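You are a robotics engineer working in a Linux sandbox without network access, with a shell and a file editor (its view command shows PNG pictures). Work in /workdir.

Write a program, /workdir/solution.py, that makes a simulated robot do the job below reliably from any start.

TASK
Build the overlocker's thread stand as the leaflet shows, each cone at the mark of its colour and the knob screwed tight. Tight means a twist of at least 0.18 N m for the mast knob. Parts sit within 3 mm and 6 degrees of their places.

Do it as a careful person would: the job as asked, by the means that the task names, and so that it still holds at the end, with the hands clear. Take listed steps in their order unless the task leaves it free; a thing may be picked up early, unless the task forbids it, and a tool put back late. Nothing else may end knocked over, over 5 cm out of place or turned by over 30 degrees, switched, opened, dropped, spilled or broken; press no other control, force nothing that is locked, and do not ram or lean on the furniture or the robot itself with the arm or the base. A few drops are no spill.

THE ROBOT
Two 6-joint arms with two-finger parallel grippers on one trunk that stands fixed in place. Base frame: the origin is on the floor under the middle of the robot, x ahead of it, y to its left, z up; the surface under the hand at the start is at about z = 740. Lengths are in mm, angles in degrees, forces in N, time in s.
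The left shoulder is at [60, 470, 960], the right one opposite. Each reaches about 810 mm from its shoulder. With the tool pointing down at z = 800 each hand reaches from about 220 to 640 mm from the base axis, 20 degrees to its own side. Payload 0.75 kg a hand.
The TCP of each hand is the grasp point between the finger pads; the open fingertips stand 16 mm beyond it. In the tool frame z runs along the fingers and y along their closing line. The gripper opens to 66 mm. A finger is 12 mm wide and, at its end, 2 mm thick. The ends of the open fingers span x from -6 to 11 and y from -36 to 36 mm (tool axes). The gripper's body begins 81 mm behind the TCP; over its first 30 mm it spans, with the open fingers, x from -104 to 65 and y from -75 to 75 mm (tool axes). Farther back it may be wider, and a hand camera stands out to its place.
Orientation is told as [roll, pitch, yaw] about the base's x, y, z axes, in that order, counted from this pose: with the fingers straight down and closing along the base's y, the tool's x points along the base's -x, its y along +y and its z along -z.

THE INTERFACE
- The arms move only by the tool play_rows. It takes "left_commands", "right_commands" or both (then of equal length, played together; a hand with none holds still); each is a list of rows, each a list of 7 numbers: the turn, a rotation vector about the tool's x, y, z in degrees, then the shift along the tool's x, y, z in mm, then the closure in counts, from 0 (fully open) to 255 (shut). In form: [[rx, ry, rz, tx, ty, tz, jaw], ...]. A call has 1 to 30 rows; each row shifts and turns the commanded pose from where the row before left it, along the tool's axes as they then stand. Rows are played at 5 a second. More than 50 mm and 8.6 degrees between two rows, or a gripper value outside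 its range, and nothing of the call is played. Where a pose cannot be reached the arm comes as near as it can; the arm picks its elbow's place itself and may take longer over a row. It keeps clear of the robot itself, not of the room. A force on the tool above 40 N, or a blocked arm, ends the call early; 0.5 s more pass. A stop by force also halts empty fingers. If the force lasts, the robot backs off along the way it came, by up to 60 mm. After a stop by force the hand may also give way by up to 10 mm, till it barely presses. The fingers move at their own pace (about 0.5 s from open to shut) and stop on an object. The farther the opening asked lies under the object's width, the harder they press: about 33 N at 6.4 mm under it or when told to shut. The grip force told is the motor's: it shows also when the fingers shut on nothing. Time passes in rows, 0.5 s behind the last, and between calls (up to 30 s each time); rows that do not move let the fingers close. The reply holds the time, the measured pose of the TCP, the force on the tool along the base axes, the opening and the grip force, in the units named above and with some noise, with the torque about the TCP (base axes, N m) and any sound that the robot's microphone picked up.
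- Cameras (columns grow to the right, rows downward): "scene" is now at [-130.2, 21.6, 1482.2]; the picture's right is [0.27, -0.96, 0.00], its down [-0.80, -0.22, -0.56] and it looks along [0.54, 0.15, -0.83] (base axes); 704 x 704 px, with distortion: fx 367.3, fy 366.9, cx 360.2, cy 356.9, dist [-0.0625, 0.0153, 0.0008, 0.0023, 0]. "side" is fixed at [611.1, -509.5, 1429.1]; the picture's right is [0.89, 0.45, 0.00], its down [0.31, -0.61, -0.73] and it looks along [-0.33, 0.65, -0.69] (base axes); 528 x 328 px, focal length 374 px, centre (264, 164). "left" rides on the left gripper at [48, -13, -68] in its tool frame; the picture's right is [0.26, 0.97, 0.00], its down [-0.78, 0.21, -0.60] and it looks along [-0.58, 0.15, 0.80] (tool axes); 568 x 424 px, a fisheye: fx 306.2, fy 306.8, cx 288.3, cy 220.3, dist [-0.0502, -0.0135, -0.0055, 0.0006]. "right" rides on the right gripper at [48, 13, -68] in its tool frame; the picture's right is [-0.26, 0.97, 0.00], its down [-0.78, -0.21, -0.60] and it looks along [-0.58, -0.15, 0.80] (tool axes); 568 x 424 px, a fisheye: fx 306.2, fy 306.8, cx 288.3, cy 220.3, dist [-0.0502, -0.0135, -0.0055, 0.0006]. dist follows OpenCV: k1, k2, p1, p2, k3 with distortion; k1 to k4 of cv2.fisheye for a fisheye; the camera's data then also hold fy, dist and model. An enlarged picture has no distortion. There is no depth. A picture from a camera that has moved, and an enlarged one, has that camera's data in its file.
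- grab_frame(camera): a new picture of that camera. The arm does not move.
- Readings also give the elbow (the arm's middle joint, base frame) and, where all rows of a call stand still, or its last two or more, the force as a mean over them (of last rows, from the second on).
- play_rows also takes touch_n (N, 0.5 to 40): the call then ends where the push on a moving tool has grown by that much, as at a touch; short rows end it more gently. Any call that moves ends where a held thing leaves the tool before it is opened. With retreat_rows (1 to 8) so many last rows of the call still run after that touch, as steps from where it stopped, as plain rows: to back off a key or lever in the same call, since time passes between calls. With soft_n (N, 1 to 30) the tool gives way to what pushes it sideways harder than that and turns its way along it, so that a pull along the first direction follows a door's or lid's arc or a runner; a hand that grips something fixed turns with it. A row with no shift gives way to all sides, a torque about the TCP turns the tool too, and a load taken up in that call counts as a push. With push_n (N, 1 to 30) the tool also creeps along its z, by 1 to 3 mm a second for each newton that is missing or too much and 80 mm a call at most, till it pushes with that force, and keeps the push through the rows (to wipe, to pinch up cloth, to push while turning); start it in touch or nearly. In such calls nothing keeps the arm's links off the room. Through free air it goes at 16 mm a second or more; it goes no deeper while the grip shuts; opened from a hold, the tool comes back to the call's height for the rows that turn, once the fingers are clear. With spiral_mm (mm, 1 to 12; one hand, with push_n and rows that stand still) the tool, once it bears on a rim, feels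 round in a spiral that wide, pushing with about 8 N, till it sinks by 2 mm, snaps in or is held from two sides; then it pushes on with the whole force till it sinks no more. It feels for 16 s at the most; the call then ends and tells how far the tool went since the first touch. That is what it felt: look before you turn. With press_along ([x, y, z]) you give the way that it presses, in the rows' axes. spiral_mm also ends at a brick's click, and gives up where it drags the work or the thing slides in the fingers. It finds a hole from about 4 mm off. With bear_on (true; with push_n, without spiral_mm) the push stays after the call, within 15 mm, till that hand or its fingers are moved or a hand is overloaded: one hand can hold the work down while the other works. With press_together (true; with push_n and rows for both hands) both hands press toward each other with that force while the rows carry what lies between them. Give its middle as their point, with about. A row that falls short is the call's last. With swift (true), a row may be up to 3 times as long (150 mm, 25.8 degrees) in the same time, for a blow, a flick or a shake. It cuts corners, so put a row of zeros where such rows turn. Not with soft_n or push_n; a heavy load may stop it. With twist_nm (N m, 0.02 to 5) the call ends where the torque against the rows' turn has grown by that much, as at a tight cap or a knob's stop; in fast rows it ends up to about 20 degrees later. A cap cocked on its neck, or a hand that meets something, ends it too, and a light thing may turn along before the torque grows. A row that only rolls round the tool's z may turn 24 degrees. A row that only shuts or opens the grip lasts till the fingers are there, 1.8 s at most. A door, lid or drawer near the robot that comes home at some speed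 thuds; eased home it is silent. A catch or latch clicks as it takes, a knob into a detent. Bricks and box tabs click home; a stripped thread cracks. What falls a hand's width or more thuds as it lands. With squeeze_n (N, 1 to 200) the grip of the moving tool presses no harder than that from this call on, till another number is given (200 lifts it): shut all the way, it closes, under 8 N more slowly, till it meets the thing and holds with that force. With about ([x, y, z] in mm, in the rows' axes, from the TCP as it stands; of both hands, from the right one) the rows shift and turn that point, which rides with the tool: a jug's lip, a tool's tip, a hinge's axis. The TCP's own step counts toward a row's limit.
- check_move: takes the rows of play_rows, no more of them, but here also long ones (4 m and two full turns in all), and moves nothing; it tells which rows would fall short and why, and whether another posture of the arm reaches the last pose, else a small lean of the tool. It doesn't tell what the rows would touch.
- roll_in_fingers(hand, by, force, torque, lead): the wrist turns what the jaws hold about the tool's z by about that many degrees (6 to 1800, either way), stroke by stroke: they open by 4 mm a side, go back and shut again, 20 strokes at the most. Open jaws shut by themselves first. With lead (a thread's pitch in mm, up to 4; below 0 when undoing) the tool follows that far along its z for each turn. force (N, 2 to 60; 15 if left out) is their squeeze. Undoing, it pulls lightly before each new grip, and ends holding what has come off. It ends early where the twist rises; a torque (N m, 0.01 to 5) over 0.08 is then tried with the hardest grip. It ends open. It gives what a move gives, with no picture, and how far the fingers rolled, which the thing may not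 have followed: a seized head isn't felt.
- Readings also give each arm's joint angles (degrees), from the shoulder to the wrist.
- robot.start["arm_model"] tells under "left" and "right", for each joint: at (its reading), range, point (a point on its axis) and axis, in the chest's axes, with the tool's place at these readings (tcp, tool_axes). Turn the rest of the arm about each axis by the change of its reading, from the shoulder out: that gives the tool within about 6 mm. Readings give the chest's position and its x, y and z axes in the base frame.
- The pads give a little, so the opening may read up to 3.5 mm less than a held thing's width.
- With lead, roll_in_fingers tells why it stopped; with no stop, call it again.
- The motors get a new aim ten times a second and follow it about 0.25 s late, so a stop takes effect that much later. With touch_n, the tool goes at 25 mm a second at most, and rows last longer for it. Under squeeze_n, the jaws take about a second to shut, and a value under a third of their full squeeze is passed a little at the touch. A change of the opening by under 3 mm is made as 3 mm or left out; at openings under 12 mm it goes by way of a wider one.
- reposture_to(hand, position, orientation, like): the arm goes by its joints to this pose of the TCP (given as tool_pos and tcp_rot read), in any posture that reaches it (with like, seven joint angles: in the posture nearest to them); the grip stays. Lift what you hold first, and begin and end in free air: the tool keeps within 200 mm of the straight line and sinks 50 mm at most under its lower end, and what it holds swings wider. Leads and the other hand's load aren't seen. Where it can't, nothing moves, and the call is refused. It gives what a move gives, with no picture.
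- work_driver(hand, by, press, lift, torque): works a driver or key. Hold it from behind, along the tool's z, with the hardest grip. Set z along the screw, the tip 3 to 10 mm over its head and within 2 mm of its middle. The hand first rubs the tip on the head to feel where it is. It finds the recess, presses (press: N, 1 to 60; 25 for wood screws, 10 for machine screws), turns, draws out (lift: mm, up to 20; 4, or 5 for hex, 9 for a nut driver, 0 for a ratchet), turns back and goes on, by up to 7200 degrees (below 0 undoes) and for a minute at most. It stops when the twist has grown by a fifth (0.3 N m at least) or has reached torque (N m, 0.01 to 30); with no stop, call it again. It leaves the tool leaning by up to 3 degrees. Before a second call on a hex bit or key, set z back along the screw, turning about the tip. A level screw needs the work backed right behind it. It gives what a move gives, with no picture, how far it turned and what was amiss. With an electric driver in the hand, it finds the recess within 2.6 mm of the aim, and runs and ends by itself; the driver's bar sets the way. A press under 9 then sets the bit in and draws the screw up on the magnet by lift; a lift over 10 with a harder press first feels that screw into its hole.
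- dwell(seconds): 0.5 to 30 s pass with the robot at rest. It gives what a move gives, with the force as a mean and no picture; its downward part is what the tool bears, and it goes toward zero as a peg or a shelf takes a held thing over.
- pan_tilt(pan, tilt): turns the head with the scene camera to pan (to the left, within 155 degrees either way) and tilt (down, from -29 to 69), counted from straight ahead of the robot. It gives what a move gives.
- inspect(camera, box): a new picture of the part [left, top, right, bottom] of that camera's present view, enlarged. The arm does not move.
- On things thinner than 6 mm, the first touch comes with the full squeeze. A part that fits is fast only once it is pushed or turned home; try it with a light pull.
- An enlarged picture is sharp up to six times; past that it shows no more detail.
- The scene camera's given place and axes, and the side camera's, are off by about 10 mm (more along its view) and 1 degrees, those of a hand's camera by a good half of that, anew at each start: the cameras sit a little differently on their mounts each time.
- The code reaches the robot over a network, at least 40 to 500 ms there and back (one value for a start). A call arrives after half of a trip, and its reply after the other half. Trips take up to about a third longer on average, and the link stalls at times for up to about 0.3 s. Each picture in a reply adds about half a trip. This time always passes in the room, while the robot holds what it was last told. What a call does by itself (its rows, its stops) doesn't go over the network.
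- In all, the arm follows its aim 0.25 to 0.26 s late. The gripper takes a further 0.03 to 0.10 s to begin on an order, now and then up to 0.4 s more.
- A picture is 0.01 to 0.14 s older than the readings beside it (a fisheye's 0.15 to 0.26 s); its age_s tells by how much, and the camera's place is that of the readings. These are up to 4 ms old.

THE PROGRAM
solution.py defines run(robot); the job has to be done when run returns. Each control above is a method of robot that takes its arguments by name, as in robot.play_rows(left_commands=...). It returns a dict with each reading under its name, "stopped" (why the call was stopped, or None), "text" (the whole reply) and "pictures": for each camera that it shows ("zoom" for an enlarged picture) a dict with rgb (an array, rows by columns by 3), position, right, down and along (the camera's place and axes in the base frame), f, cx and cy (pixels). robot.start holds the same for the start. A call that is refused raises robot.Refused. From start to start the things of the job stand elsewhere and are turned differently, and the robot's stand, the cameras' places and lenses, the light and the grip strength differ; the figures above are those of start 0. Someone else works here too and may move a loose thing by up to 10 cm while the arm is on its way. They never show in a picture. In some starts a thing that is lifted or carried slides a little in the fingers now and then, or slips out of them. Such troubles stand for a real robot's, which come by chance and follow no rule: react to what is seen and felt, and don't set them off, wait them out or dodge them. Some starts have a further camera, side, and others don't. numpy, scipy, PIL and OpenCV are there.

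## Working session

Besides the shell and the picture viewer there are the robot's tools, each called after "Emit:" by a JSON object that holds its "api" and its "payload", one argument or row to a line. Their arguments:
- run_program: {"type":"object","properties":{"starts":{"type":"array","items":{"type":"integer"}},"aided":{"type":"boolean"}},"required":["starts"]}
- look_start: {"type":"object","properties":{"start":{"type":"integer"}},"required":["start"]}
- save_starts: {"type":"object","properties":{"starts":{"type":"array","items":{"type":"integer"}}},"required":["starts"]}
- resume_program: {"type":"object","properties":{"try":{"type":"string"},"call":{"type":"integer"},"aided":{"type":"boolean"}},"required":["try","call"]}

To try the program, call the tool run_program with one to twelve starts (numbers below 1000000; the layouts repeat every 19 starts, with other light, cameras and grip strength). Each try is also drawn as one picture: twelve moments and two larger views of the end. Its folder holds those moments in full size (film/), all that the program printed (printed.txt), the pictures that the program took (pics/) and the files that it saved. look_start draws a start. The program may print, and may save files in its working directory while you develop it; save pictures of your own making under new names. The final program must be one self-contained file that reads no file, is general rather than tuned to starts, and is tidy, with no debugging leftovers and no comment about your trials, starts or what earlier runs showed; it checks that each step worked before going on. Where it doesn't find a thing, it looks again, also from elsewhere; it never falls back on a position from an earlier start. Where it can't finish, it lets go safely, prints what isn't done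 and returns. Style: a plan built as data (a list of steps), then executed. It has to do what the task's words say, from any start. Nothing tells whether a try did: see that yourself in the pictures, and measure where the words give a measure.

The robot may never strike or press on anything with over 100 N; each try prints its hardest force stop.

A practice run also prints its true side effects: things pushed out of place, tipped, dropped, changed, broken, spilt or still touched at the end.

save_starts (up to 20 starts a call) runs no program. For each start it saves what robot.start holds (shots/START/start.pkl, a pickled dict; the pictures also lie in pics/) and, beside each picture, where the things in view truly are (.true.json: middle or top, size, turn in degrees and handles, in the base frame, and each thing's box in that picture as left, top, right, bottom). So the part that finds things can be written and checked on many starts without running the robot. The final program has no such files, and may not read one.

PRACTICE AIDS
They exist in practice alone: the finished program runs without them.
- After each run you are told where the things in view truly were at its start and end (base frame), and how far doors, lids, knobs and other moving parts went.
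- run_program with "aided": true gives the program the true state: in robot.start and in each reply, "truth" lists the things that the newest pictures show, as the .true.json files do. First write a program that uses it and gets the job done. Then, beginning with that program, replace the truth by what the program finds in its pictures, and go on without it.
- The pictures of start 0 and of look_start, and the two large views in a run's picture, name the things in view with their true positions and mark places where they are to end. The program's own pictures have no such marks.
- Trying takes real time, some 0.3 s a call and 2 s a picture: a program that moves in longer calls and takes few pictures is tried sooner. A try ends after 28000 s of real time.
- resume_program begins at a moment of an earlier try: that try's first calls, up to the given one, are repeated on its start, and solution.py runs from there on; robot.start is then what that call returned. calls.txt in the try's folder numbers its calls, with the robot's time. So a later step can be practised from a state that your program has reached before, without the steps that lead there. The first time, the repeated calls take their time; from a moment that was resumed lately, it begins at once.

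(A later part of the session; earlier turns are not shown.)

```bash
cd /workdir; cat src/e_calib.py src/f_scene.py src/g_parts.py
```

```text
# ---------------------------------------------------------------- calibration

def top_view(view, z, corner, shape, step, image=None):
    """The picture as it lies on the level z, and the places of its cells."""
    cells = np.moveaxis(np.mgrid[:shape[0], :shape[1]], 0, -1) * step + corner
    places = np.concatenate([cells, np.full(cells.shape[:2] + (1,), z)], -1)
    return view.sample(view.project(places), image), places


def hue_and_chroma(rgb):
    hsv = cv2.cvtColor(np.asarray(rgb, np.float32).reshape(1, -1, 3), cv2.COLOR_RGB2HSV)[0]
    return hsv[:, 0].reshape(rgb.shape[:-1]), hsv[:, 1].reshape(rgb.shape[:-1])


def white_of(view, stand):
    """The colour that the stand's white base has in this picture."""
    points = at(stand, grid((-20, 35), span(140, 10), (0,)))
    points = points[view.shows(points)]
    return np.percentile(view.sample(view.project(points)), 65, axis=0) if len(points) > 8 else None


def find_stand(view):
    """The stand's pose and the colours of its marks, from its row of four marks; or None."""
    picture, places = top_view(view, STAND_HEIGHT, np.array([150, -500]), (300, 600), 2.0)
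    chroma = hue_and_chroma(picture / np.median(picture, axis=(0, 1)))[1] * view.shows(places)
    marked = cv2.GaussianBlur(cv2.morphologyEx(chroma, cv2.MORPH_TOPHAT, np.ones((11, 11))), (0, 0), 2)
    marked *= cv2.GaussianBlur(picture.mean(2), (0, 0), 7)
    gaps = np.convolve(SPINDLES, [0.5, 0.5], "valid")
    options = []
    for yaw in range(-90, 90, 2):
        moved = [cv2.warpAffine(marked, np.c_[np.eye(2), -y / 2 * level(yaw + 90)[1::-1]], marked.shape[::-1])
                 for y in (*SPINDLES, *gaps)]
        merit = np.min(moved[:4], axis=0) - np.max(moved[4:], axis=0)
        options.append((merit.max(), yaw, places.reshape(-1, 3)[merit.argmax()]))
    _, yaw, middle = max(options, key=lambda option: option[0])
    found = []
    for turn in (yaw, yaw + 180):
        T = pose(rot(turn * Z), middle - MARKS[0, 0] * level(turn))
        white = white_of(view, T)
        if white is None:
            continue
        hues = hue_and_chroma(view.sample(view.project(at(T, MARKS))) / white)[0]
        colours = [min(HUES, key=lambda name: abs(wrap(hue - HUES[name]))) for hue in hues]
        result = fit([view], lambda eye: stand_outline(eye, colours), T, (1.5, 1.5, 3, 8, 8, 15), 6)
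        if result.good(0.45) and len(set(colours)) == 4:
            found.append((result.score, result.T, colours))
    return max(found, key=lambda option: option[0])[1:] if found else None


class Calibration:
    """Finds the stand's pose, the arms' joint offsets and the hand cameras' mounts together."""

    SPREAD = np.r_[2, 15, 15, 4, np.tile([0.7, 0.7, 1, 2, 2, 4, 0.6, 0.6, 0.6, 6, 6, 6], 2)]
    WOBBLE = np.diag(np.square([0.08, 0.08, 0.08, 0.25, 0.25, 0.25]))

    def __init__(self, arms, seen):
        self.arms = arms
        self.guess = pose(rot(heading(seen[:, 0]) * Z), [*seen[:2, 3], STAND_HEIGHT])
        self.stand = self.guess
        self.x = np.zeros(len(self.SPREAD))
        self.sightings = []

    def unpack(self, x):
        return self.guess @ nudge(np.r_[0, 0, x[:4]]), x[4:10], x[10:]

    def columns(self, arm):
        first = 4 + 12 * self.arms.index(arm)
        return np.r_[:4, first:first + 12]

    def add(self, arm, q, camera, information):
        """Takes in a camera pose measured against the stand, or against the fingers if q is None."""
        weight = np.linalg.solve(np.eye(6) + information @ self.WOBBLE, information)
        self.sightings.append((arm, q, camera, weight))
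        del self.sightings[24:-16]
        for _ in range(4):
            normal, slope = np.diag(1 / self.SPREAD ** 2), self.x / self.SPREAD ** 2
            for sighting in self.sightings:
                columns = self.columns(sighting[0])
                miss, J = jacobian(lambda x: self.miss(x, *sighting[:3]), self.x[columns])
                weight = sighting[3] / (1 + miss @ sighting[3] @ miss / 40)
                normal[np.ix_(columns, columns)] += J.T @ weight @ J
                slope[columns] += J.T @ weight @ miss
            step = np.linalg.solve(normal, slope)
            self.x = self.x - step
            if np.abs(step).max() < 0.1:
                break
        for each in self.arms:
            self.stand, each.offsets, mount = self.unpack(self.x[self.columns(each)])
            each.mount = each.told_mount @ nudge(mount)

    def miss(self, x, arm, q, camera):
        stand, offsets, mount = self.unpack(x)
        mount = arm.told_mount @ nudge(mount)
        return gap(camera, mount if q is None else inv(stand) @ arm.fk(q + offsets) @ mount)


# ---------------------------------------------------------------- the scene

FAR = 40.0


class Scene:
    """Where the stand and the parts are, and how much room that leaves."""

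    def __init__(self, stand, colours):
        self.stand, self.colours, self.parts = stand, colours, []

    def move_to(self, stand):
        """Takes a better estimate of the stand's pose; the parts go along."""
        for part in self.known():
            part.T = stand @ inv(self.stand) @ part.T
        self.stand = stand

    def fixtures(self):
        return [(POSTS, self.stand), (RESTS, self.stand), (WALL, self.stand),
                (LEAFLET, self.stand @ LEAFLET_POSE), (PLATFORM, np.eye(4))]

    def known(self, but=None):
        return [part for part in self.parts if part.T is not None and not part.holder and part is not but]

    def things(self, but=None):
        return self.fixtures() + [(part.shape, part.T) for part in self.known(but)]

    def ground(self):
        return [(GROUND, self.stand)]


def room(balls, things):
    """How far each set of balls (x, y, z, radius) keeps off the things, up to FAR."""
    centres, radii = balls[..., :3], balls[..., 3]
    least = np.full(radii.shape, FAR)
    low, high = centres.reshape(-1, 3).min(0), centres.reshape(-1, 3).max(0)
    for shape, T in things:
        middle = at(T, shape.middle)
        if size(middle - np.clip(middle, low, high)) < size(shape.half) + radii.max() + FAR:
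            local = at(inv(T), centres)
            near = (np.abs(local - shape.middle) - shape.half).max(-1) < radii + FAR
            least[near] = np.minimum(least[near], shape.distance(local[near]) - radii[near])
    return least.min(-1)


def tool_turn(yaw, tilt=0):
    """The tool pointing down, turned by yaw and leant about its closing line, away from its camera."""
    return rot(yaw * Z) @ rot((180 - tilt) * Y)


def strain(arm, q):
    """How awkward a posture is."""
    return (max(0, 55 - q[2]) / 12) ** 2 + (max(0, 40 - q[4]) / 12) ** 2 + (q[3] / 80) ** 2 + (q[5] / 150) ** 2


def raised(arm, q, lift):
    """The posture with the tool as it is but higher, and drawn in as far as the reach needs."""
    _, wrist, T = arm.skeleton(q)
    reach = wrist + lift * Z - arm.shoulder
    reach[:2] *= min(1, np.sqrt(max(570 ** 2 - reach[2] ** 2, 1)) / size(reach[:2]))
    higher = arm.ik(shift(arm.shoulder + reach - wrist) @ T)
    return higher if higher is not None and np.abs(higher - q).max() < 90 else q - [0, lift / 8, 0, 0, 0, 0]


def route(scene, arm, goal, margin=20.0):
    """The lowest way to a posture, as a list of postures, that keeps clear of everything."""
    gripper, things = gripper_balls(max(arm.width, arm.opening)), scene.things() + scene.ground()
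    if arm.load:
        skin = at(arm.load.held, arm.load.shape.skin)
        gripper = np.vstack([gripper, np.c_[skin, np.zeros(len(skin))]])

    def clear(postures):
        return room(np.array([arm.balls(q, gripper) for q in postures]), things).min()

    start = arm.joints
    need = min(margin, clear([start, goal]) - 2)
    ways = []
    for first, second in sorted(product((0, 35, 70, 120, 180, 250), repeat=2), key=sum):
        stops = [start] + [raised(arm, q, lift) for q, lift in ((start, first), (goal, second)) if lift] + [goal]
        ways.append((min(clear(arm.sweep(a, b, 14)) for a, b in zip(stops, stops[1:])), stops))
        if ways[-1][0] >= need:
            break
    free, stops = max(ways, key=lambda way: way[0])
    if free < min(need, 5):
        raise Setback(f"the {arm.side} arm has no clear way")
    return stops[1:]


def vantage(scene, arm, target, distance, tried=(), floor=0):
    """A posture from which the hand's camera sees a point, turned unlike those tried; or None."""
    sight = arm.mount[:3, :3] @ unit([0, -0.17, 1])
    gripper, things = gripper_balls(OPEN), scene.things() + scene.ground()
    options = []
    for yaw, tilt in grid(range(0, 360, 20), (-25, -10, 5, 20, 35)):
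        R = tool_turn(yaw, tilt)
        T = pose(R, target - R @ (distance * sight + arm.mount[:3, 3]))
        q = arm.ik(T)
        if q is not None and T[2, 3] > floor:
            alike = sum(6 * np.exp(-(size(gap(T, arm.fk(other))[:3]) / 55) ** 2) for other in tried)
            travel = np.abs(q - arm.joints).max() / 120
            options.append((strain(arm, q) + (angle(R @ sight, -Z) / 28) ** 2 + alike + travel, q))
    for _, q in sorted(options, key=lambda option: option[0]):
        if room(arm.balls(q, gripper), things) > 25:
            return q
    return None


# ---------------------------------------------------------------- the parts

def grip(height, depth, tilt, offset=3.5):
    """The tool's pose on a part: its fingertips depth beyond the point at this height on the axis."""
    R = tool_turn(0, tilt)
    return pose(R, height * Z - R @ [offset, 0, 16 - depth])


def grips(holds, tilts, offset=3.5):
    return [grip(height, depth, tilt, offset) for (height, depth), tilt in product(holds, tilts)]


@dataclass(eq=False)
class Kind:
    """What a part looks like and how it is handled."""

    name: str
    shape: object
    paint: np.ndarray
    leans: tuple
    grips: list
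    turns: tuple
    squeeze: float
    colour: str = None

    def width(self, held):
        """How wide the part is between the fingertips."""
        if isinstance(self.shape, Prism):
            return 2 * self.shape.half[0]
        return 2 * self.shape.radius_at(np.clip(at(inv(held), 12 * Z)[2], 2, self.shape.height - 2))


SIGHT = 450.0
ALL_ROUND = tuple(range(0, 360, 15))
PADS = Kind("foam pad", PAD, DARK, (0,),
            [grip(1.6 + 0.09 * abs(tilt), 0, tilt) for tilt in (0, 10, -10, 20, -20, 30, -30)], ALL_ROUND, 12)
INSERTS = Kind("centring insert", INSERT, BRIGHT, (0, 96, 180),
               grips([(19, 7)], (0, 10, -10, 20, -20, 30, -30, 45, -45, 60, -60)), ALL_ROUND, 20)
CONES = {colour: Kind(colour + " cone", cone_shape(tint), tint, (0, 96.5),
                      grips([(66, 7)], (0, 12, -12, 25, -25)) + grips([(54, 8)], (40, -40, 55, -55, 70, -70, 85, -85)),
                      ALL_ROUND, 30, colour) for colour, tint in TINTS.items()}
MASTS = Kind("mast", MAST, ANY, (90,), grips([(125, 4), (145, 4)], (-70, -60, -80, -50, -90)), (0, 90, 180, 270), 200)
BARS = Kind("guide bar", BAR, DARK, (0,), [pose(rot(90 * Z)) @ each for each in grips([(6, 4)], (0, 12, -12, 24, -24, 36, -36))],
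            (0, 180), 200)
KNOBS = Kind("knob", KNOB, TINTS["red"], (0, 90, 180), grips([(12, 4.5)], (0,), 0), ALL_ROUND, 20, "red")


@dataclass(eq=False)
class Part:
    kind: Kind
    T: np.ndarray = None
    sure: bool = False
    placed: bool = False
    holder: Arm = None
    held: np.ndarray = None

    @property
    def shape(self):
        return self.kind.shape

    @property
    def middle(self):
        return at(self.T, self.shape.middle)


def ground_level(scene, points, supports=GROUND):
    """The height of the table, the board, the base or a rest under each point."""
    local = at(inv(scene.stand), points)[..., None, :2]
    centres, halves = supports.boxes[:, 0], supports.boxes[:, 1]
    over = (np.abs(local - centres[:, :2]) < halves[:, :2]).all(-1)
    return scene.stand[2, 3] + np.where(over, (centres + halves)[:, 2], TABLE_TOP).max(-1)


def laid(scene, shape, R, middle):
    """The pose of a part, turned by R, that rests on the ground under this middle."""
    T = pose(R, middle - R @ shape.middle)
    points = at(T, shape.hull)
    return shift((ground_level(scene, points) - points[:, 2]).max() * Z) @ T


def straddles(scene, shape, T):
    """Whether a part lies over an edge of the ground."""
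    return np.ptp(ground_level(scene, at(T, shape.hull))) > 0


def on_table(scene, points):
    x, y, _ = np.moveaxis(at(inv(scene.stand), points), -1, 0)
    return (x > -280) & (x < np.where(np.abs(y) < 235, 135, 330)) & (np.abs(y) < 590)


def looks_like(view, white, kind, T):
    """Whether the picture has the part's colour where the part would be."""
    points = at(T, kind.shape.hull)
    points = points.mean(0) + 0.72 * (points - points.mean(0))
    inside = view.silhouette(points) & (view.depth > size(points.mean(0) - view.eye) - kind.shape.height / 2)
    around = view.silhouette(at(T, kind.shape.hull), 9) & ~view.silhouette(at(T, kind.shape.hull), 3)
    if inside.sum() < 30 or not around.any():
        return False
    hue, chroma = hue_and_chroma(view.rgb[inside] / white)
    if kind.colour:
        return np.mean((np.abs(wrap(hue - HUES[kind.colour])) < 24) & (chroma > 0.15)) > 0.4
    brightness = np.median(view.rgb[inside].mean(1)) / np.percentile(view.rgb[around].mean(1), 70)
    return np.median(chroma) < 0.3 and (brightness < 0.8 if kind.paint is DARK else brightness > 0.55)


def fit_resting(scene, view, kind, T, doubt, loose=False):
    """Fits a part that rests near the pose T, at most doubt off it."""
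    middle = at(T, kind.shape.middle)
    lean, rise = (12, 4) if loose or straddles(scene, kind.shape, T) else (1.5, 1.5)
    return fit([view], kind.shape.outline, T, (lean, lean, 10, doubt, doubt, rise),
               max(3, doubt * view.scale(middle)), shift(middle), max(0.5, 0.25 * view.scale(middle)))


def overhead(scene, view, height, step):
    """The table from above at a height over the board, the places of its cells, and which of them count."""
    corner = scene.stand[:2, 3] - [290, 600]
    picture, places = top_view(view, scene.stand[2, 3] + BOARD_TOP + height, corner,
                               (int(630 / step), int(1200 / step)), step)
    near = np.linalg.norm(places - view.eye, axis=-1) < SIGHT
    return picture, places, view.shows(places) & on_table(scene, places) & near


def blob_guesses(scene, view, kind):
    """For each spot that stands out in a round part's colour, the ways in which the part may rest there."""
    shape = kind.shape
    picture, places, valid = overhead(scene, view, min(0.8 * shape.height, 35), 3.0)
    stain, weight = np.log(picture + 8) @ kind.paint.astype(np.float32), valid.astype(np.float32)
    narrow, wide = [cv2.GaussianBlur(stain * weight, (0, 0), blur) / (cv2.GaussianBlur(weight, (0, 0), blur) + 1e-3)
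                    for blur in (shape.radius / 7, shape.radius / 2)]
    response = (narrow - wide) * cv2.erode(weight, np.ones((5, 5)))
    peaks = (response > (0.07 if kind.colour else 0.04)) & (response == cv2.dilate(response, np.ones((11, 11))))
    for place in places[peaks][np.argsort(-response[peaks])][:4 if kind.colour else 14]:
        guesses = []
        for lean in kind.leans:
            height = shape.radius if lean % 180 else 0.75 * shape.height
            middle = view.on_level(view.project(place), ground_level(scene, place) + height)[0]
            turns = [rot(yaw * Z) @ rot(lean * Y) for yaw in (ALL_ROUND if lean % 180 else (0,))]
            if not lean and straddles(scene, shape, shift(middle)):
                turns += [rot(16 * scene.stand[:3, :3] @ level(yaw)) for yaw in (0, 90, 180, 270)]
            reach, step = (12 + shape.height / 3.5, 3) if not lean % 180 else (6 + shape.height / 8, 3)
            guesses += [(laid(scene, shape, R, middle), grid(*[span(reach, step)] * 2, (0,))) for R in turns]
        yield guesses


def line_guesses(scene, view, kind):
    """For each long straight edge, the ways in which a long part may rest along it."""
    picture, places, valid = overhead(scene, view, 18, 1.0)
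    grey = np.clip(picture.mean(2) * 150 / np.median(view.rgb), 0, 255).astype(np.uint8)
    found = cv2.createLineSegmentDetector(quant=1.0).detect(grey)[0]
    ends = [] if found is None else np.clip(found.reshape(-1, 2, 2), 0, np.subtract(grey.shape[::-1], 1))
    lines = [(b - a, (a + b).astype(int) // 2) for a, b in ends if 30 < size(b - a) < 290]
    lines = [(way, cell) for way, cell in lines if valid[cell[1], cell[0]]]
    lying = rot(90 * Y) if kind.leans[0] else rot(90 * Z)
    for way, cell in sorted(lines, key=lambda found: -size(found[0]))[:24]:
        reach = kind.shape.half.max() - size(way) / 2 + 12
        turns = [rot((heading(way[::-1]) + flip) * Z) for flip in (0, 180)[:1 + bool(kind.leans[0])]]
        yield [(shift(rise * Z) @ laid(scene, kind.shape, R @ lying, places[cell[1], cell[0]]),
                grid(span(max(reach, 12), 3), span(16, 2), (0,)) @ R.T) for R in turns for rise in (0, 10)]


def supported(scene, shape, T):
    """Whether a part in this pose touches the ground or the rests, without sinking into them."""
    points = at(T, shape.hull)
    under = np.maximum(ground_level(scene, points), ground_level(scene, points, RESTS))
    return abs((points[:, 2] - under).min()) < 5


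def search(scene, view, white, kind):
    """The poses of the parts of a kind that a view shows and that are not yet known, best first."""
    def merit(seen):
        return seen.score + 0.06 * seen.T[2, 2]

    found = []
    for guesses in (blob_guesses if isinstance(kind.shape, Lathe) else line_guesses)(scene, view, kind):
        rough = sorted((best_shift(view, kind.shape.outline, T, shifts) for T, shifts in guesses), key=merit)
        rough = [guess for guess in rough if guess.score > 0.2 and supported(scene, kind.shape, guess.T)]
        found += [fit_resting(scene, view, kind, guess.T, 4) for guess in rough[-3:]]
    return sorted((seen for seen in found if merit(seen) > 0.8 and whole(view, kind, seen)
                   and looks_like(view, white, kind, seen.T)), key=merit, reverse=True)


def whole(view, kind, seen, share=0.7):
    """Whether most of the part's outline is in sight."""
    return seen.count >= share * len(kind.shape.outline(at(inv(seen.T), view.eye)))
```

```bash
cd /workdir; cat src/h_cell.py src/i_handling.py
```

```text
# ---------------------------------------------------------------- looking and moving

OVERHEAD = 905.0
SIDES = {"left": 1, "right": -1}
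SURVEY = ((-110, -290), (30, -330), (-140, 0), (-90, 260), (30, 300), (-70, 460), (150, 430),
          (-170, -180), (-60, -470), (40, 0), (150, -400), (-190, 380))


class Cell:
    """The robot at the table: it moves its arms clear of things and keeps the scene up to date."""

    def __init__(self, robot):
        self.robot = robot
        self.arms = [Arm(robot, side) for side in SIDES]
        self.whites = {}
        self.scene = self.calibration = None

    def park(self, arm):
        place = arm.shoulder + [270, -20 * SIDES[arm.side], 110]
        goal = arm.ik(pose(tool_turn(0), place))
        if np.abs(goal - arm.joints).max() > 3:
            self.travel(arm, goal)

    def travel(self, arm, goal, opening=None):
        if arm.lost:
            arm.find_aim()
        stops = route(self.scene, arm, goal) if self.scene else [goal]
        path = [q for a, b in zip([arm.joints] + stops, stops) for q in arm.sweep(a, b)]
        if arm.follow(path, opening, learn=False):
            raise Setback(f"the {arm.side} arm was stopped on its way")

    def move(self, arm, goal, opening=None):
        """Takes an arm to a posture, with the other one out of its way."""
        self.park(self.arms[arm is self.arms[0]])
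        self.travel(arm, goal, opening)

    def picture(self, arm, box=None):
        """A picture from a hand's camera, or an enlarged part of it, in its true place."""
        if box is None:
            picture = self.robot.grab_frame(camera=arm.side)["pictures"][arm.side]
        else:
            picture = self.robot.inspect(camera=arm.side, box=box)["pictures"]["zoom"]
        view = View(picture, arm.correction)
        if box is None:
            arm.q = arm.ik(view.told @ inv(arm.told_mount), strict=False)
        return view

    def mask(self, arm, view, but=None):
        """Notes in a view what the fingers, the platform and the other parts hide."""
        view.uncover()
        for side in (1, -1):
            view.cover(at(arm.T, finger_points(arm.width, side)), 0, int(view.f[0] / 80))
        if but is not None and but.holder:
            return
        if arm.load:
            view.cover(at(arm.T @ arm.load.held, arm.load.shape.hull), 0, 8)
        edge = PLATFORM.middle + PLATFORM.half * [1, 0, 1]
        for y in span(560, 80):
            view.cover(edge + grid((-150, -50, 0), (y - 40, y, y + 40), (-30, 0)), size(edge + y * Y - view.eye) - 40)
        for part in self.scene.known(but):
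            if part.sure:
                view.cover(at(part.T, part.shape.hull))

    def stand_shape(self, eye):
        return stand_outline(eye, self.scene.colours)

    def find_stand(self):
        """Looks for the stand with the head, turning it until the stand shows."""
        found = find_stand(View(self.robot.start["pictures"]["scene"]))
        for pan in (20, 0, 40, -20):
            if found:
                break
            for arm in self.arms:
                self.park(arm)
            self.robot.pan_tilt(pan=pan, tilt=52)
            found = find_stand(View(self.robot.grab_frame(camera="scene")["pictures"]["scene"]))
        if not found:
            raise Setback("the stand is not in sight")
        self.calibration = Calibration(self.arms, found[0])
        self.scene = Scene(self.calibration.stand, found[1])

    def sight_fingers(self, arm):
        """Measures where a hand's camera sits, from the fingers in its picture."""
        view = self.picture(arm)
        view.T = arm.mount

        def shape(_):
            return finger_outline(arm.width)

        rough = best_shift(view, shape, np.eye(4), grid(span(13.5, 1.5), span(12, 1.5), span(18, 2)))
        seen = fit([view], shape, rough.T, (0.6, 0.6, 0.6, 4, 4, 4), 5, view.T)
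        if seen.good(0.7, 30):
            self.calibration.add(arm, None, inv(seen.T) @ view.T, seen.information)
        return seen.good(0.7, 30)

    def sight_stand(self, arm, view, doubt=1.0):
        """Improves the calibration from the stand in a hand's picture."""
        self.mask(arm, view)
        T = self.scene.stand
        if doubt > 10:
            found = find_stand(view)
            T = found[0] if found else best_shift(view, self.stand_shape, T, grid(*[span(40, 2)] * 2, (0,)), 3).T
        spread = min(doubt, 8) * np.array([0.25, 0.25, 0.35, 1, 1, 1])
        seen = fit([view], self.stand_shape, T, 3 * spread, 3 + 1.4 * min(doubt, 8), view.T)
        if not seen.good(0.6, 70):
            return False
        self.calibration.add(arm, arm.q, inv(seen.T) @ view.T, seen.information)
        self.scene.move_to(self.calibration.stand)
        view.T = arm.correction @ view.told
        self.whites.setdefault(arm, white_of(view, self.scene.stand))
        return True

    def calibrate(self, arm, count):
        """Looks at the fingers and the stand from several postures, until the arm is calibrated."""
        tried, fingers, sightings = [], 0, 0
        while (sightings < count or fingers < 2) and len(tried) < count + 5:
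            target = at(self.scene.stand, (-20, 0 if arm.side == "left" else -80, 0))
            goal = vantage(self.scene, arm, target, 290 if arm.side == "left" else 380, tried, OVERHEAD)
            if goal is None:
                break
            tried.append(goal)
            self.move(arm, goal, (44, OPEN)[fingers > 0])
            arm.rest()
            if fingers < 2:
                fingers += self.sight_fingers(arm)
            sightings += self.sight_stand(arm, self.picture(arm), (40, 6, 3)[min(sightings, 2)])
        if sightings < 2 or not fingers:
            raise Setback(f"the {arm.side} hand's camera could not be calibrated")

    def observe(self, arm, target=None):
        """Takes a picture and brings the places of the loose parts up to date with it."""
        scene, view = self.scene, self.picture(arm)
        self.sight_stand(arm, view)
        for part in scene.known():
            if not part.placed and size(part.middle - view.eye) < SIGHT:
                self.follow_part(arm, view, part, 0.4 if part is target else 0.8)
        for kind in dict.fromkeys(part.kind for part in scene.parts):
            missing = [part for part in scene.parts if part.kind is kind and not part.sure]
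            if missing:
                self.mask(arm, view)
            for seen in search(scene, view, self.whites[arm], kind) if missing else []:
                middle = at(seen.T, kind.shape.middle)
                if missing and all(size(middle - part.middle) > 28 for part in scene.known() if part.sure):
                    part = min(missing, key=lambda part: 1e4 if part.T is None else size(middle - part.middle))
                    missing.remove(part)
                    part.T, part.sure = seen.T, True
        return view

    def follow_part(self, arm, view, part, share):
        """Fits a known part anew if that share of it is in sight, and notes if it has gone."""
        self.mask(arm, view, part)
        for loose in (False, True):
            seen = fit_resting(self.scene, view, part.kind, part.T, 5 + 3 * loose, loose)
            if not whole(view, part.kind, seen, share):
                return
            part.sure = seen.good(0.62) and looks_like(view, self.whites[arm], part.kind, seen.T)
            if part.sure:
                part.T = seen.T
                return

    def look_at(self, target, distance, tried, floor=OVERHEAD):
        """Brings a hand's camera over a point, turned unlike the postures tried; None if none can."""
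        for arm in sorted(self.arms, key=lambda arm: size(target - arm.shoulder) - 60 * SIDES[arm.side]):
            goal = vantage(self.scene, arm, target, distance, tried, floor)
            if goal is not None:
                tried.append(goal)
                self.move(arm, goal, OPEN)
                arm.rest()
                return arm
        return None

    def survey(self):
        """Looks where lost parts last were, and then all over the table, until every part is found."""
        tried = {}
        for visit in range(3):
            last = [tuple(part.middle.round()) for part in self.scene.known() if not part.sure]
            for spot in last + [tuple(at(self.scene.stand, (*spot, BOARD_TOP)).round(-1)) for spot in SURVEY]:
                if all(part.sure for part in self.scene.parts):
                    return
                arm = self.look_at(np.array(spot), 310 - 40 * visit, tried.setdefault(spot, []))
                if arm:
                    self.observe(arm)
        missing = [part.kind.name for part in self.scene.parts if not part.sure]
        if missing:
            raise Setback("not found: " + ", ".join(missing))


# ---------------------------------------------------------------- handling the parts

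BACK = 70.0


@dataclass
class Hold:
    """A way for a hand to be on a part: the tool's pose in the part's frame."""

    cost: float
    grip: np.ndarray = None


def opening_for(kind, grip, spare):
    return min(OPEN, kind.width(inv(grip)) + spare)


def best_hold(scene, arm, part, T, grip, rise, spare):
    """The best turn of a grip about the axis of a part at T, from where it is to go up by rise."""
    gripper, things = gripper_balls(opening_for(part.kind, grip, spare)), scene.things(part)
    steps = [np.eye(4)] + [shift(-back * Z) for back in (12, 25, 45, BACK)]
    options = []
    for turn in part.kind.turns:
        turned_grip = pose(rot(turn * Z)) @ grip
        tool = T @ turned_grip
        if tool[2, 2] < 0.05 and abs(tool[2, 1]) < 0.45:
            poses = [tool @ step for step in steps] + [shift(share * rise * Z) @ tool for share in (0.2, 0.5, 1)]
            qs = [arm.ik(poses[k]) for k in (0, len(steps) - 1, -1)]
            if all(q is not None for q in qs) and np.ptp(qs, axis=0).max() < 60:
                options.append((max(strain(arm, q) for q in qs) + 3 * abs(tool[2, 1]), turned_grip, poses))
    best = Hold(np.inf)
    for cost, turned_grip, poses in sorted(options, key=lambda option: option[0]):
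        if cost + 14 / FAR >= best.cost:
            break
        balls = np.array([np.c_[at(each, gripper[:, :3]), gripper[:, 3]] for each in poses])
        free = room(balls, things).min()
        if free > 2 and cost + 14 / free < best.cost and room(balls[0], scene.ground()) > 0.2:
            best = Hold(cost + 14 / free, turned_grip)
    return best


def carry_plan(scene, arms, part, T, goal, rise):
    """The cost, the arm and the grip by which a part at T best gets to the goal in one go; or None."""
    plans = []
    for arm, (rank, grip) in product(arms, enumerate(part.kind.grips)):
        cost = 0.15 * rank
        if not plans or cost < min(plans, key=lambda plan: plan[0])[0]:
            take = best_hold(scene, arm, part, T, grip, 35, TAKE_SPARE)
            if take.grip is not None:
                cost += take.cost + best_hold(scene, arm, part, goal, grip, rise, LEAVE_SPARE).cost
                plans += [(cost, arm, take.grip)] * (cost < np.inf)
    return min(plans, key=lambda plan: plan[0], default=None)


TAKE_SPARE, LEAVE_SPARE = 18.0, 10.0


def free_spots(scene, part, near):
    """Places on the bare board or table with room for a part, the handiest first."""
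    radius = size(part.shape.half[:2])
    spots = at(scene.stand, grid(np.arange(-195, 150, 15), span(520, 15), (0,)))
    spots[:, 2] = ground_level(scene, spots)
    rims = spots[:, None] + (radius + 2) * ring(12)
    spots = spots[(np.ptp(ground_level(scene, rims), axis=1) == 0) & on_table(scene, spots)
                  & (spots[:, 2] < scene.stand[2, 3] - 5)]
    column = np.c_[np.outer((5, 25, 60, 90), Z), np.zeros(4)]
    free = room(np.c_[spots, np.zeros(len(spots))][:, None] + column, scene.things(part)) - 0.7 * radius
    return spots[free > 12][np.argsort(near(spots[free > 12]) + 300 / free[free > 12])]


class Handler:
    """Takes parts up, carries them, and puts them down or into their places."""

    def __init__(self, cell):
        self.cell, self.scene, self.arms = cell, cell.scene, cell.arms

    def plan(self, part, goal, rise):
        """The arm and the grip for the next leg, and the pose where it ends if that is not the goal."""
        scene = self.scene
        direct = carry_plan(scene, self.arms, part, part.T, goal, rise)
        best = (direct[0], *direct[1:], None) if direct else (np.inf,)
        if best[0] > 9:
            for via in self.stopovers(part, goal):
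                second = carry_plan(scene, self.arms, part, via, goal, rise)
                first = second and carry_plan(scene, self.arms, part, part.T, via, 35)
                if first and max(first[0], second[0]) + 3 < best[0]:
                    best = (max(first[0], second[0]) + 3, *first[1:], via)
                    if best[0] < 11:
                        break
        if best[0] == np.inf:
            raise Setback(f"no way to carry the {part.kind.name}")
        return best[1:]

    def stopovers(self, part, goal):
        """Poses in which a part may be put down on its way, to be taken anew."""
        giver, taker = [min(self.arms, key=lambda arm: size(point - arm.shoulder)) for point in (part.middle, goal[:3, 3])]

        def near(spots):
            reaches = [np.linalg.norm((spots - arm.shoulder)[:, :2], axis=1) for arm in (giver, taker)]
            return np.maximum(np.max(reaches, axis=0), 420) + 0.1 * np.linalg.norm(spots - part.middle, axis=1)

        chosen = []
        for spot in free_spots(self.scene, part, near):
            if all(size(spot - other) > 35 for other in chosen) and len(chosen) < 8:
                chosen.append(spot)
                yield laid(self.scene, part.shape, np.eye(3), spot)
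                if angle(part.T[:3, 2], Z) > 45:
                    inward = rot(heading(taker.shoulder - spot) * Z)
                    yield laid(self.scene, part.shape, inward @ rot(part.kind.leans[1] * Y), spot)

    def pick(self, arm, part, grip):
        """Takes a part up; False if it turns out to lie otherwise than planned."""
        cell, kind = self.cell, part.kind
        planned, opening = part.T @ grip, opening_for(kind, grip, TAKE_SPARE)
        cell.move(arm, arm.ik(planned @ shift(-BACK * Z), strict=False), OPEN)
        arm.rest()
        cell.observe(arm, part)
        tool = part.T @ grip
        change = gap(planned, tool)
        if not all(each.sure for each in self.scene.parts) or size(change[:3]) > 7 or size(change[3:]) > 6:
            return False
        arm.slide(tool @ shift(-16 * Z), 20, opening)
        arm.settle(tool @ shift(-12 * Z), 1.2, 2)
        arm.slide(tool, 7)
        if arm.settle(tool, 1.0, 2) > 4:
            raise Setback(f"the fingers did not get round the {kind.name}")
        arm.rest(0, 3, squeeze_n=kind.squeeze)
        held = inv(arm.T) @ part.T
        if not -7 < arm.width - kind.width(held) < 4:
            part.sure = False
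            raise Setback(f"the fingers missed the {kind.name}")
        part.holder, part.held, arm.load = arm, shift(-at(held, grip[2, 3] * Z)[1] * Y) @ held, part
        self.carry(arm, shift(35 * Z) @ arm.T, 12)
        return True

    def carry(self, arm, tool, step):
        if arm.slide(tool, step):
            self.check_load(arm)
            raise Setback(f"the {arm.side} arm was stopped")

    def check_load(self, arm):
        part = arm.load
        if arm.width < 0.6 * part.kind.width(part.held):
            self.let_go(arm)
            part.sure = False
            raise Setback(f"the {part.kind.name} slipped out of the fingers")

    def let_go(self, arm):
        part = arm.load
        part.T, part.holder, arm.load = arm.T @ part.held, None, None

    def measure(self, arm):
        """Measures how the part sits in the hand, and improves the calibration on the stand."""
        cell, part = self.cell, arm.load
        self.check_load(arm)
        view = cell.picture(arm)
        cell.mask(arm, view, part)
        tool = arm.T
        pivot = tool @ shift((3.5, 0, 12))
        seen = Fit(tool @ part.held)
        for turn, slid in [(0, 0)] + [(turn, 9) for turn in (0, 10, -10, 20, -20, 32, -32)]:
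            guess = turned(tool @ part.held, rot(turn * tool[:3, 1]), pivot[:3, 3])
            shifts = grid(span(slid + 2, 1), (0,), span(slid + 2, 1)) @ tool[:3, :3].T
            guess = best_shift(view, part.shape.outline, guess, shifts, 2.5).T
            other = fit([view], part.shape.outline, guess, (2, 6, 2, 3, 1, 3), 12, pivot, 0.7)
            seen = max(seen, other, key=lambda each: each.score * (each.count > 15))
            if seen.good(0.7, 15):
                break
        if not seen.good(0.45, 15):
            raise Setback(f"the {part.kind.name} does not show in the hand")
        part.held = inv(tool) @ seen.T
        cell.sight_stand(arm, view)

    def lined_up(self, arm, goal):
        """The tool's pose that has the part at the goal, with the least turn."""
        part = arm.load
        now = arm.T @ part.held
        R = swing(now[:3, 2], goal[:3, 2]) @ now[:3, :3]
        if isinstance(part.shape, Prism):
            period = 360 / len(part.kind.turns)
            R = rot(-wrap(heading(goal[:3, :3].T @ R[:, 0]), period) * goal[:3, 2]) @ R
        return pose(R, goal[:3, 3]) @ inv(part.held)

    def hover(self, arm, place, rise):
        """Carries the part to rise over its place, and measures it there."""
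        part = arm.load
        for _ in range(3):
            held = part.held
            hold = best_hold(self.scene, arm, part, place(), inv(held), rise, LEAVE_SPARE)
            if hold.grip is None:
                raise Setback(f"the {part.kind.name} sits badly in the hand")
            try:
                self.cell.move(arm, arm.ik(shift(rise * Z) @ place() @ hold.grip))
            finally:
                self.check_load(arm)
            arm.rest()
            self.measure(arm)
            change = gap(held, part.held)
            if size(change[:3]) < 6:
                return

    def set_down(self, arm, T):
        """Puts the part down on the table in this pose."""
        local = inv(self.scene.stand) @ T
        self.hover(arm, lambda: self.scene.stand @ local, 35)
        tool = self.lined_up(arm, self.scene.stand @ local)
        self.carry(arm, shift(8 * Z) @ tool, 15)
        self.carry(arm, shift(-0.7 * Z) @ tool, 4)
        arm.settle(shift(-0.7 * Z) @ tool, 1.5, 2)
        self.release(arm)

    def release(self, arm):
        part = arm.load
        arm.rest(min(OPEN, part.kind.width(part.held) + LEAVE_SPARE), 2)
        self.let_go(arm)
        self.withdraw(arm)

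    def withdraw(self, arm):
        tool = arm.T
        arm.slide(tool @ shift(-20 * Z), 8, learn=False)
        arm.slide(tool @ shift(-BACK * Z), 25, learn=False)

    def mate(self, arm, place, depth, test):
        """Lowers the part by depth into its place; it has to go in freely for the first test mm."""
        part = arm.load
        self.hover(arm, place, depth + 14)
        for attempt, offset in enumerate([np.zeros(3)] * 2 + list(1.3 * ring(6)[[0, 3, 1, 4, 2, 5]]) + list(2.4 * ring(6))):
            if attempt:
                self.measure(arm)
            tool, foot = shift(offset) @ self.lined_up(arm, place()), part.held[:3, 3]
            self.carry(arm, shift((depth + 5) * Z) @ tool, 6)
            arm.settle(shift((depth + 3) * Z) @ tool, 0.5, 5, foot)
            self.carry(arm, shift((depth - test) * Z) @ tool, 3)
            sunk = depth - (at(arm.T, foot) - place()[:3, 3])[2]
            if sunk > test - 2.8:
                return tool
            self.carry(arm, shift((depth + 8) * Z) @ tool, 8)
        raise Setback(f"the {part.kind.name} does not go in")
```

```bash
cd /workdir/dev; cat build.py fake.py det.py devlog.py explore6.py mont.py dv.py
```

```text
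import sys,glob,os
src=''.join(open(f).read() for f in sorted(glob.glob('/workdir/src/*.py')))
open('/workdir/dev/lib.py','w').write(src)
extra=''.join('\n\n'+open('/workdir/dev/'+f).read() for f in sys.argv[1:])
open('/workdir/solution.py','w').write(src.rstrip()+'\n'+extra)
from dv import *
import time
KEY={'foam pad':'pad','centring insert':'insert','knob':'knob','mast':'square mast','guide bar':'bar'}
def world(st):
    s=pickle.load(open(f'../shots/{st}/start.pkl','rb')); c=Cell(types.SimpleNamespace(start=s))
    sc=c.scene=Scene(shift(true_stand(st)+[0,0,2]),list(HUES))
    for kind in [*CONES.values(),KNOBS,PADS,BARS,INSERTS,MASTS]:
        key=KEY.get(kind.name,kind.name)
        for t in truth(st):
            if (key in t['name']) or (kind.name.endswith('cone') and kind.colour in t['name'] and 'cone' in t['name']):
                m=np.array(t['centre'])
                if kind is MASTS: T=pose(rot(-93*Z)@rot(90*Y)); T=shift(m-at(T,kind.shape.middle))@T
                elif t['tilt']>60: T=laid(sc,kind.shape,rot(80*Z)@rot(96.5*Y),m)
                elif t['tilt']:
                    d=at(inv(sc.stand),m)-BOARD_CENTRE; out=X if abs(d[0])-160>abs(d[1])-390 else -Y
                    T=laid(sc,kind.shape,rot(t['tilt']*np.cross(Z,out)),m)
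                else: T=shift(m-kind.shape.middle); T[2,3]=759 if kind is BARS else 749
                sc.parts.append(Part(kind,T,True))
    return c
if __name__=='__main__':
  import sys
  for st in map(int,sys.argv[1:]):
    c=world(st); sc=c.scene; h=Handler(c); out=[]; t0=time.time()
    steps=[(PADS,y,0,70) for y in SPINDLES]+[(INSERTS,y,9,61) for y in SPINDLES]+[(CONES[k],y,9,61) for k,y in zip(HUES,SPINDLES)]+[(MASTS,0,0,30),(BARS,0,190,23),(KNOBS,0,202,11)]
    for kind,y,z,depth in steps:
        goal=sc.stand@shift((0,y,z)); s=kind.name[0].upper()+':'
        part=min((p for p in sc.parts if p.kind is kind and not p.placed),key=lambda p:size(p.middle-c.arms[0].shoulder))
        try:
            for leg in range(3):
                arm,grip,via=h.plan(part,goal,depth+14)
                cost=carry_plan(sc,[arm],part,part.T,goal if via is None else via,depth+14 if via is None else 35)[0]
                s+=f"{arm.side[0]}{angle(grip[:3,2],-Z):.0f}({cost:.0f})"
                part.T=goal if via is None else via
                if via is None: break
        except Setback as e: s+='FAIL'; part.T=goal
        part.placed=True; out.append(s)
    print(st,' '.join(out),round(time.time()-t0))
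from dv import *
import time,sys
KINDS=[*CONES.values(),KNOBS,PADS,INSERTS,BARS,MASTS]
KEY={'foam pad':'pad','centring insert':'insert','knob':'knob','mast':'square mast','guide bar':'bar'}
def setup(run,st):
    D=pickle.load(open(f'../runs/{run}_start{st}/log.pkl','rb')); c=Cell(types.SimpleNamespace(start=D['start']))
    c.scene=Scene(D['stand'],list(HUES))
    for a in c.arms: a.offsets,a.mount,c.whites[a]=D['arms'][a.side]
    return D,c
def viewof(c,l):
    a=c.arms[l[0]=='right']; a.q=l[1]; a.width=l[2]; v=View(l[3],a.correction); c.mask(a,v); return a,v
def match(c,st,kind,T):
    key=KEY.get(kind.name,kind.name.split()[0]); m=at(inv(c.scene.stand),at(T,kind.shape.middle))+true_stand(st)+[0,0,2]
    ts=[t for t in truth(st) if key in t['name'] and (not kind.name.endswith('cone') or 'cone' in t['name'])]
    t=min(ts,key=lambda t:size(m-t['centre'])); e=m-t['centre']
    et=angle(T[:3,2],Z)-t['tilt']
    if kind is MASTS and T[1,2]>0: et=180
    return t,e,et
if __name__=='__main__':
  for st in map(int,sys.argv[1:]):
    D,c=setup('006',st); stats={}; tm={}
    for k,l in enumerate(D['log']):
        if k in (0,2,12,14): continue
        a,v=viewof(c,l)
        for kind in KINDS:
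            t0=time.time(); F=search(c.scene,v,c.whites[a],kind); tm[kind.name]=tm.get(kind.name,0)+time.time()-t0; used=[]
            for f in F:
                m=at(f.T,kind.shape.middle)
                if any(size(m-u)<40 for u in used): continue
                used.append(m); t,e,et=match(c,st,kind,f.T)
                if size(e)>5 or abs(et)>10: print(' BAD',st,k,kind.name,round(f.score,2),f.count,e.round(),round(et),round(size(m-v.eye)))
                else: stats.setdefault((kind.name,tuple(t['centre'])),[]).append((size(e),f.score))
    print(st,len(stats),' '.join(f"{k[0].split()[0][:3]}{len(x)}/{np.mean(x,0)[0]:.1f}/{np.mean(x,0)[1]:.2f}" for k,x in sorted(stats.items())),[round(x/15,1) for x in tm.values()])
"""Development logging: wraps the program's functions and writes notes and overlays."""
import numpy as np, pickle, time, cv2, os, functools
np.set_printoptions(linewidth=200,suppress=True,precision=1)
class Log:
    def __init__(s,c,G): s.c,s.G=c,G; s.f=open('notes.txt','w'); s.n=0; s.pics=[]; s.t=0; s.calls=0; os.makedirs('ov',exist_ok=True)
    def note(s,*a):
        s.t=max(a_.reply['time'] for a_ in s.c.arms)
        s.f.write(f'{s.t:.0f} '+' '.join(f'{x:.2f}' if isinstance(x,(float,np.floating)) else str(x) for x in a)+'\n'); s.f.flush()
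    def close(s):
        s.note('cpu',time.process_time()); s.f.close()
def attach(c,G):
    D=Log(c,G); at,inv,gap=G['at'],G['inv'],G['gap']
    def overlay(view,shape,T,name):
        im=np.clip(view.rgb*min(2,150/np.median(view.rgb)),0,255).astype(np.uint8).copy()
        P=at(T,shape(at(inv(T),view.eye))[:,:3])
        for u,o in zip(view.project(P),view.shows(P)):
            if np.abs(u).max()<3000: cv2.circle(im,tuple(map(int,u.round())),1,(255,0,255) if o else (0,255,255),-1)
        cv2.imwrite(f'ov/{D.n:03d}_{name}.jpg',im[:,:,::-1])
    D.overlay=overlay
    def wrap(cls,name,after=None,before=None):
        if not hasattr(cls,name): return
        f=getattr(cls,name)
        @functools.wraps(f)
        def g(*a,**k):
            b=before(*a,**k) if before else None
            try: r=f(*a,**k)
            except G['Setback'] as e:
                if not getattr(e,'told',0): D.note('!!',name,e); e.told=1
                raise
            if after: after(r,b,*a,**k)
            return r
        setattr(cls,name,g)
    D.wrap=wrap
    Cell,Arm,Handler=G['Cell'],G['Arm'],G['Handler']
    def pic(r,b,c,arm,*a,**k):
        D.n+=1; D.view=r
    wrap(Cell,'picture',pic)
    # keep the raw pictures and the state that goes with them
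    V=G['View']; vi=V.__init__
    def vinit(s,picture,*a,**k): vi(s,picture,*a,**k); s.raw=picture
    V.__init__=vinit
    def keep(tag,arm):
        sc=c.scene
        pickle.dump(dict(tag=tag,raw=D.view.raw,side=arm.side,q=arm.q,width=arm.width,offsets=arm.offsets,mount=arm.mount,white=c.whites.get(arm),stand=sc.stand,
          parts=[(p.kind.name,p.T,p.sure,p.placed,p.holder is not None,p.held) for p in sc.parts]),open(f'ov/{D.n:03d}.pkl','wb'))
    pickle.dump({k:v for k,v in c.robot.start.items() if k!='truth'},open('ov/start.pkl','wb'))
    of=G['fit']
    def fit(views,shape,T,*a,**k):
        r=of(views,shape,T,*a,**k); D.fits.append((r,shape,T)); del D.fits[:-30]; return r
    D.fits=[]; G['fit']=fit
    def obs(r,b,c,arm,target=None):
        keep('observe',arm)
        ch=[f"{p.kind.name}:{'found' if p.sure else 'LOST'}{at(inv(c.scene.stand),p.middle).round()}/{G['angle'](p.T[:3,2],G['Z']):.0f}" for p,(s,T) in zip(c.scene.parts,b) if p.sure!=s or (T is not None and np.abs(T-p.T)[:3,3].max()>6)]
        D.note('observe',D.n,arm.side,*ch,*(['target',gap(b[c.scene.parts.index(target)][1],target.T)] if target else []))
        if target: c.mask(arm,r,target); overlay(r,target.shape.outline,target.T,'target')
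    wrap(Cell,'observe',obs,lambda c,*a,**k:[(p.sure,p.T) for p in c.scene.parts])
    def meas(r,b,h,arm,*a,**k):
        p=arm.load; keep('measure',arm); fs=[f for f in D.fits if getattr(f[1],'__self__',None) is p.shape]; st=D.fits[-1]
        D.note('measure',D.n,p.kind.name,'w',arm.width,'moved',np.r_[G['rotvec'](p.held[:3,:3]@b[:3,:3].T),p.held[:3,3]-b[:3,3]],'scores',[f'{f[0].score:.2f}/{f[0].count}' for f in fs],'stand',f'{st[0].score:.2f}/{st[0].count}',gap(st[2],st[0].T)[3:])
        c.mask(arm,D.view,p); overlay(D.view,p.shape.outline,arm.T@p.held,'held')
    def bmeas(h,arm,*a,**k): D.fits.clear(); return arm.load.held
    wrap(Handler,'measure',meas,bmeas)
    wrap(Arm,'settle',lambda r,b,arm,goal,*a,**k:D.note('  settle',r,'s',arm.reply['time']-b),lambda arm,*a,**k:arm.reply['time'])
    def carry(r,b,h,arm,tool,step,*a,**k):
        if step<=4: D.note('  carry',arm.T[:3,3]-tool[:3,3],'F',arm.force)
    wrap(Handler,'carry',carry)
    wrap(Handler,'pick',lambda r,b,h,arm,part,*a:D.note('picked',r,part.kind.name,'w',arm.width,'grip',arm.grip))
    def play(r,b,arm,*a,**k):
        if r: D.note('STOP',arm.side,r)
        if 'short' in arm.reply['text'] or 'sound' in arm.reply['text'].lower() or 'heard' in arm.reply['text']: D.note('TEXT',[l for l in arm.reply['text'].split('\n') if 'short' in l or 'sound' in l.lower() or 'heard' in l])
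    wrap(Arm,'play',play)
    for n in ('plan','hover','mate','set_down','check_load'): wrap(Handler,n)
    return D
import sys; sys.path.insert(0,"/workdir/dev")
def run(robot):
    import devlog; c=Cell(robot); D=devlog.attach(c,globals())
    try:
        c.find_stand(); L,R=c.arms; c.calibrate(L,6); c.calibrate(R,3)
        sc=c.scene
        sc.parts=[Part(k) for k in [*CONES.values(),KNOBS,*[PADS]*4,BARS,*[INSERTS]*4,MASTS]]
        c.survey(); h=Handler(c)
        for kind,y,z,depth in ((PADS,123,0,70),(PADS,-123,0,70),(INSERTS,123,9,61),(INSERTS,-123,9,61),(CONES['yellow'],123,9,61)):
            place=lambda: sc.stand@shift((0,y,z))
            part=min((p for p in sc.parts if p.kind is kind and not p.placed),key=lambda p:size(p.middle-L.shoulder)*(1 if y>0 else -1))
            for leg in range(5):
                c.survey()
                arm,grip,via=h.plan(part,place(),depth+14); D.note('plan',kind.name,arm.side,rotvec(grip[:3,:3]),None if via is None else via[:3,3])
                if not h.pick(arm,part,grip): D.note('replan'); continue
                if via is not None: h.set_down(arm,via); continue
                tool=h.mate(arm,place,depth,8)
                h.carry(arm,shift(8*Z)@tool,10); h.carry(arm,tool,4); D.note('seat',(arm.T@part.held)[:3,3]-place()[:3,3])
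                h.release(arm); part.placed=True; arm.rest(); c.picture(arm); break
    except Setback as e: D.note('SETBACK',e); print(e)
    finally: D.close()
import sys
from PIL import Image
import numpy as np
def mont(ims,cols,out='/workdir/pics/v.png',scale=1.0,gain=None):
    ims=[Image.open(i).convert('RGB') if isinstance(i,str) else Image.fromarray(np.ascontiguousarray(i)) for i in ims]
    if gain: ims=[i.point(lambda v:min(255,int(v*gain))) for i in ims]
    ims=[i.resize((int(i.width*scale),int(i.height*scale)),Image.LANCZOS) for i in ims] if scale!=1 else ims
    w=max(i.width for i in ims);h=max(i.height for i in ims)
    M=Image.new('RGB',(w*cols,h*((len(ims)+cols-1)//cols)))
    for k,i in enumerate(ims): M.paste(i,((k%cols)*w,(k//cols)*h))
    M.save(out)
if __name__=='__main__':
    mont(sys.argv[3:],int(sys.argv[1]),scale=float(sys.argv[2]))
from lib import *
import pickle,types,json,glob
from mont import mont
from PIL import Image
np.set_printoptions(linewidth=200,suppress=True,precision=2)
def loadpic(p):
    d=json.load(open(p+'.json')); d['rgb']=np.array(Image.open(p+'.png').convert('RGB')); return d
def draw(v,items,z=2,crop=None,gain=1.0):
    im=cv2.resize(np.clip(v.rgb*gain,0,255).astype(np.uint8),None,fx=z,fy=z,interpolation=cv2.INTER_CUBIC); U=[]
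    for shape,T in items:
        P=at(T,shape(at(inv(T),v.eye))[:,:3]); ok=v.shows(P)
        for u,o in zip(v.project(P),ok):
            u=((u+.5)*z-.5).round().astype(int)
            if np.abs(u).max()<3000: cv2.circle(im,tuple(map(int,u)),1,(255,0,255) if o else (0,255,255),-1); U.append(u)
    if crop and U:
        U=np.array(U); lo=np.clip(U.min(0)-crop,0,None); hi=U.max(0)+crop; im=im[lo[1]:hi[1],lo[0]:hi[0]]
    return im
def truth(st):
    T={}
    for f in glob.glob(f'/workdir/shots/{st%19}/pics/*.true.json'):
        for t in json.load(open(f))['things']: T[(t['name'],tuple(t['centre']))]=t
    return list(T.values())
def true_stand(st):
    b=[t for t in truth(st) if 'bar' in t['name']][0]['centre']; return np.array([b[0]+177,b[1],761.])
```

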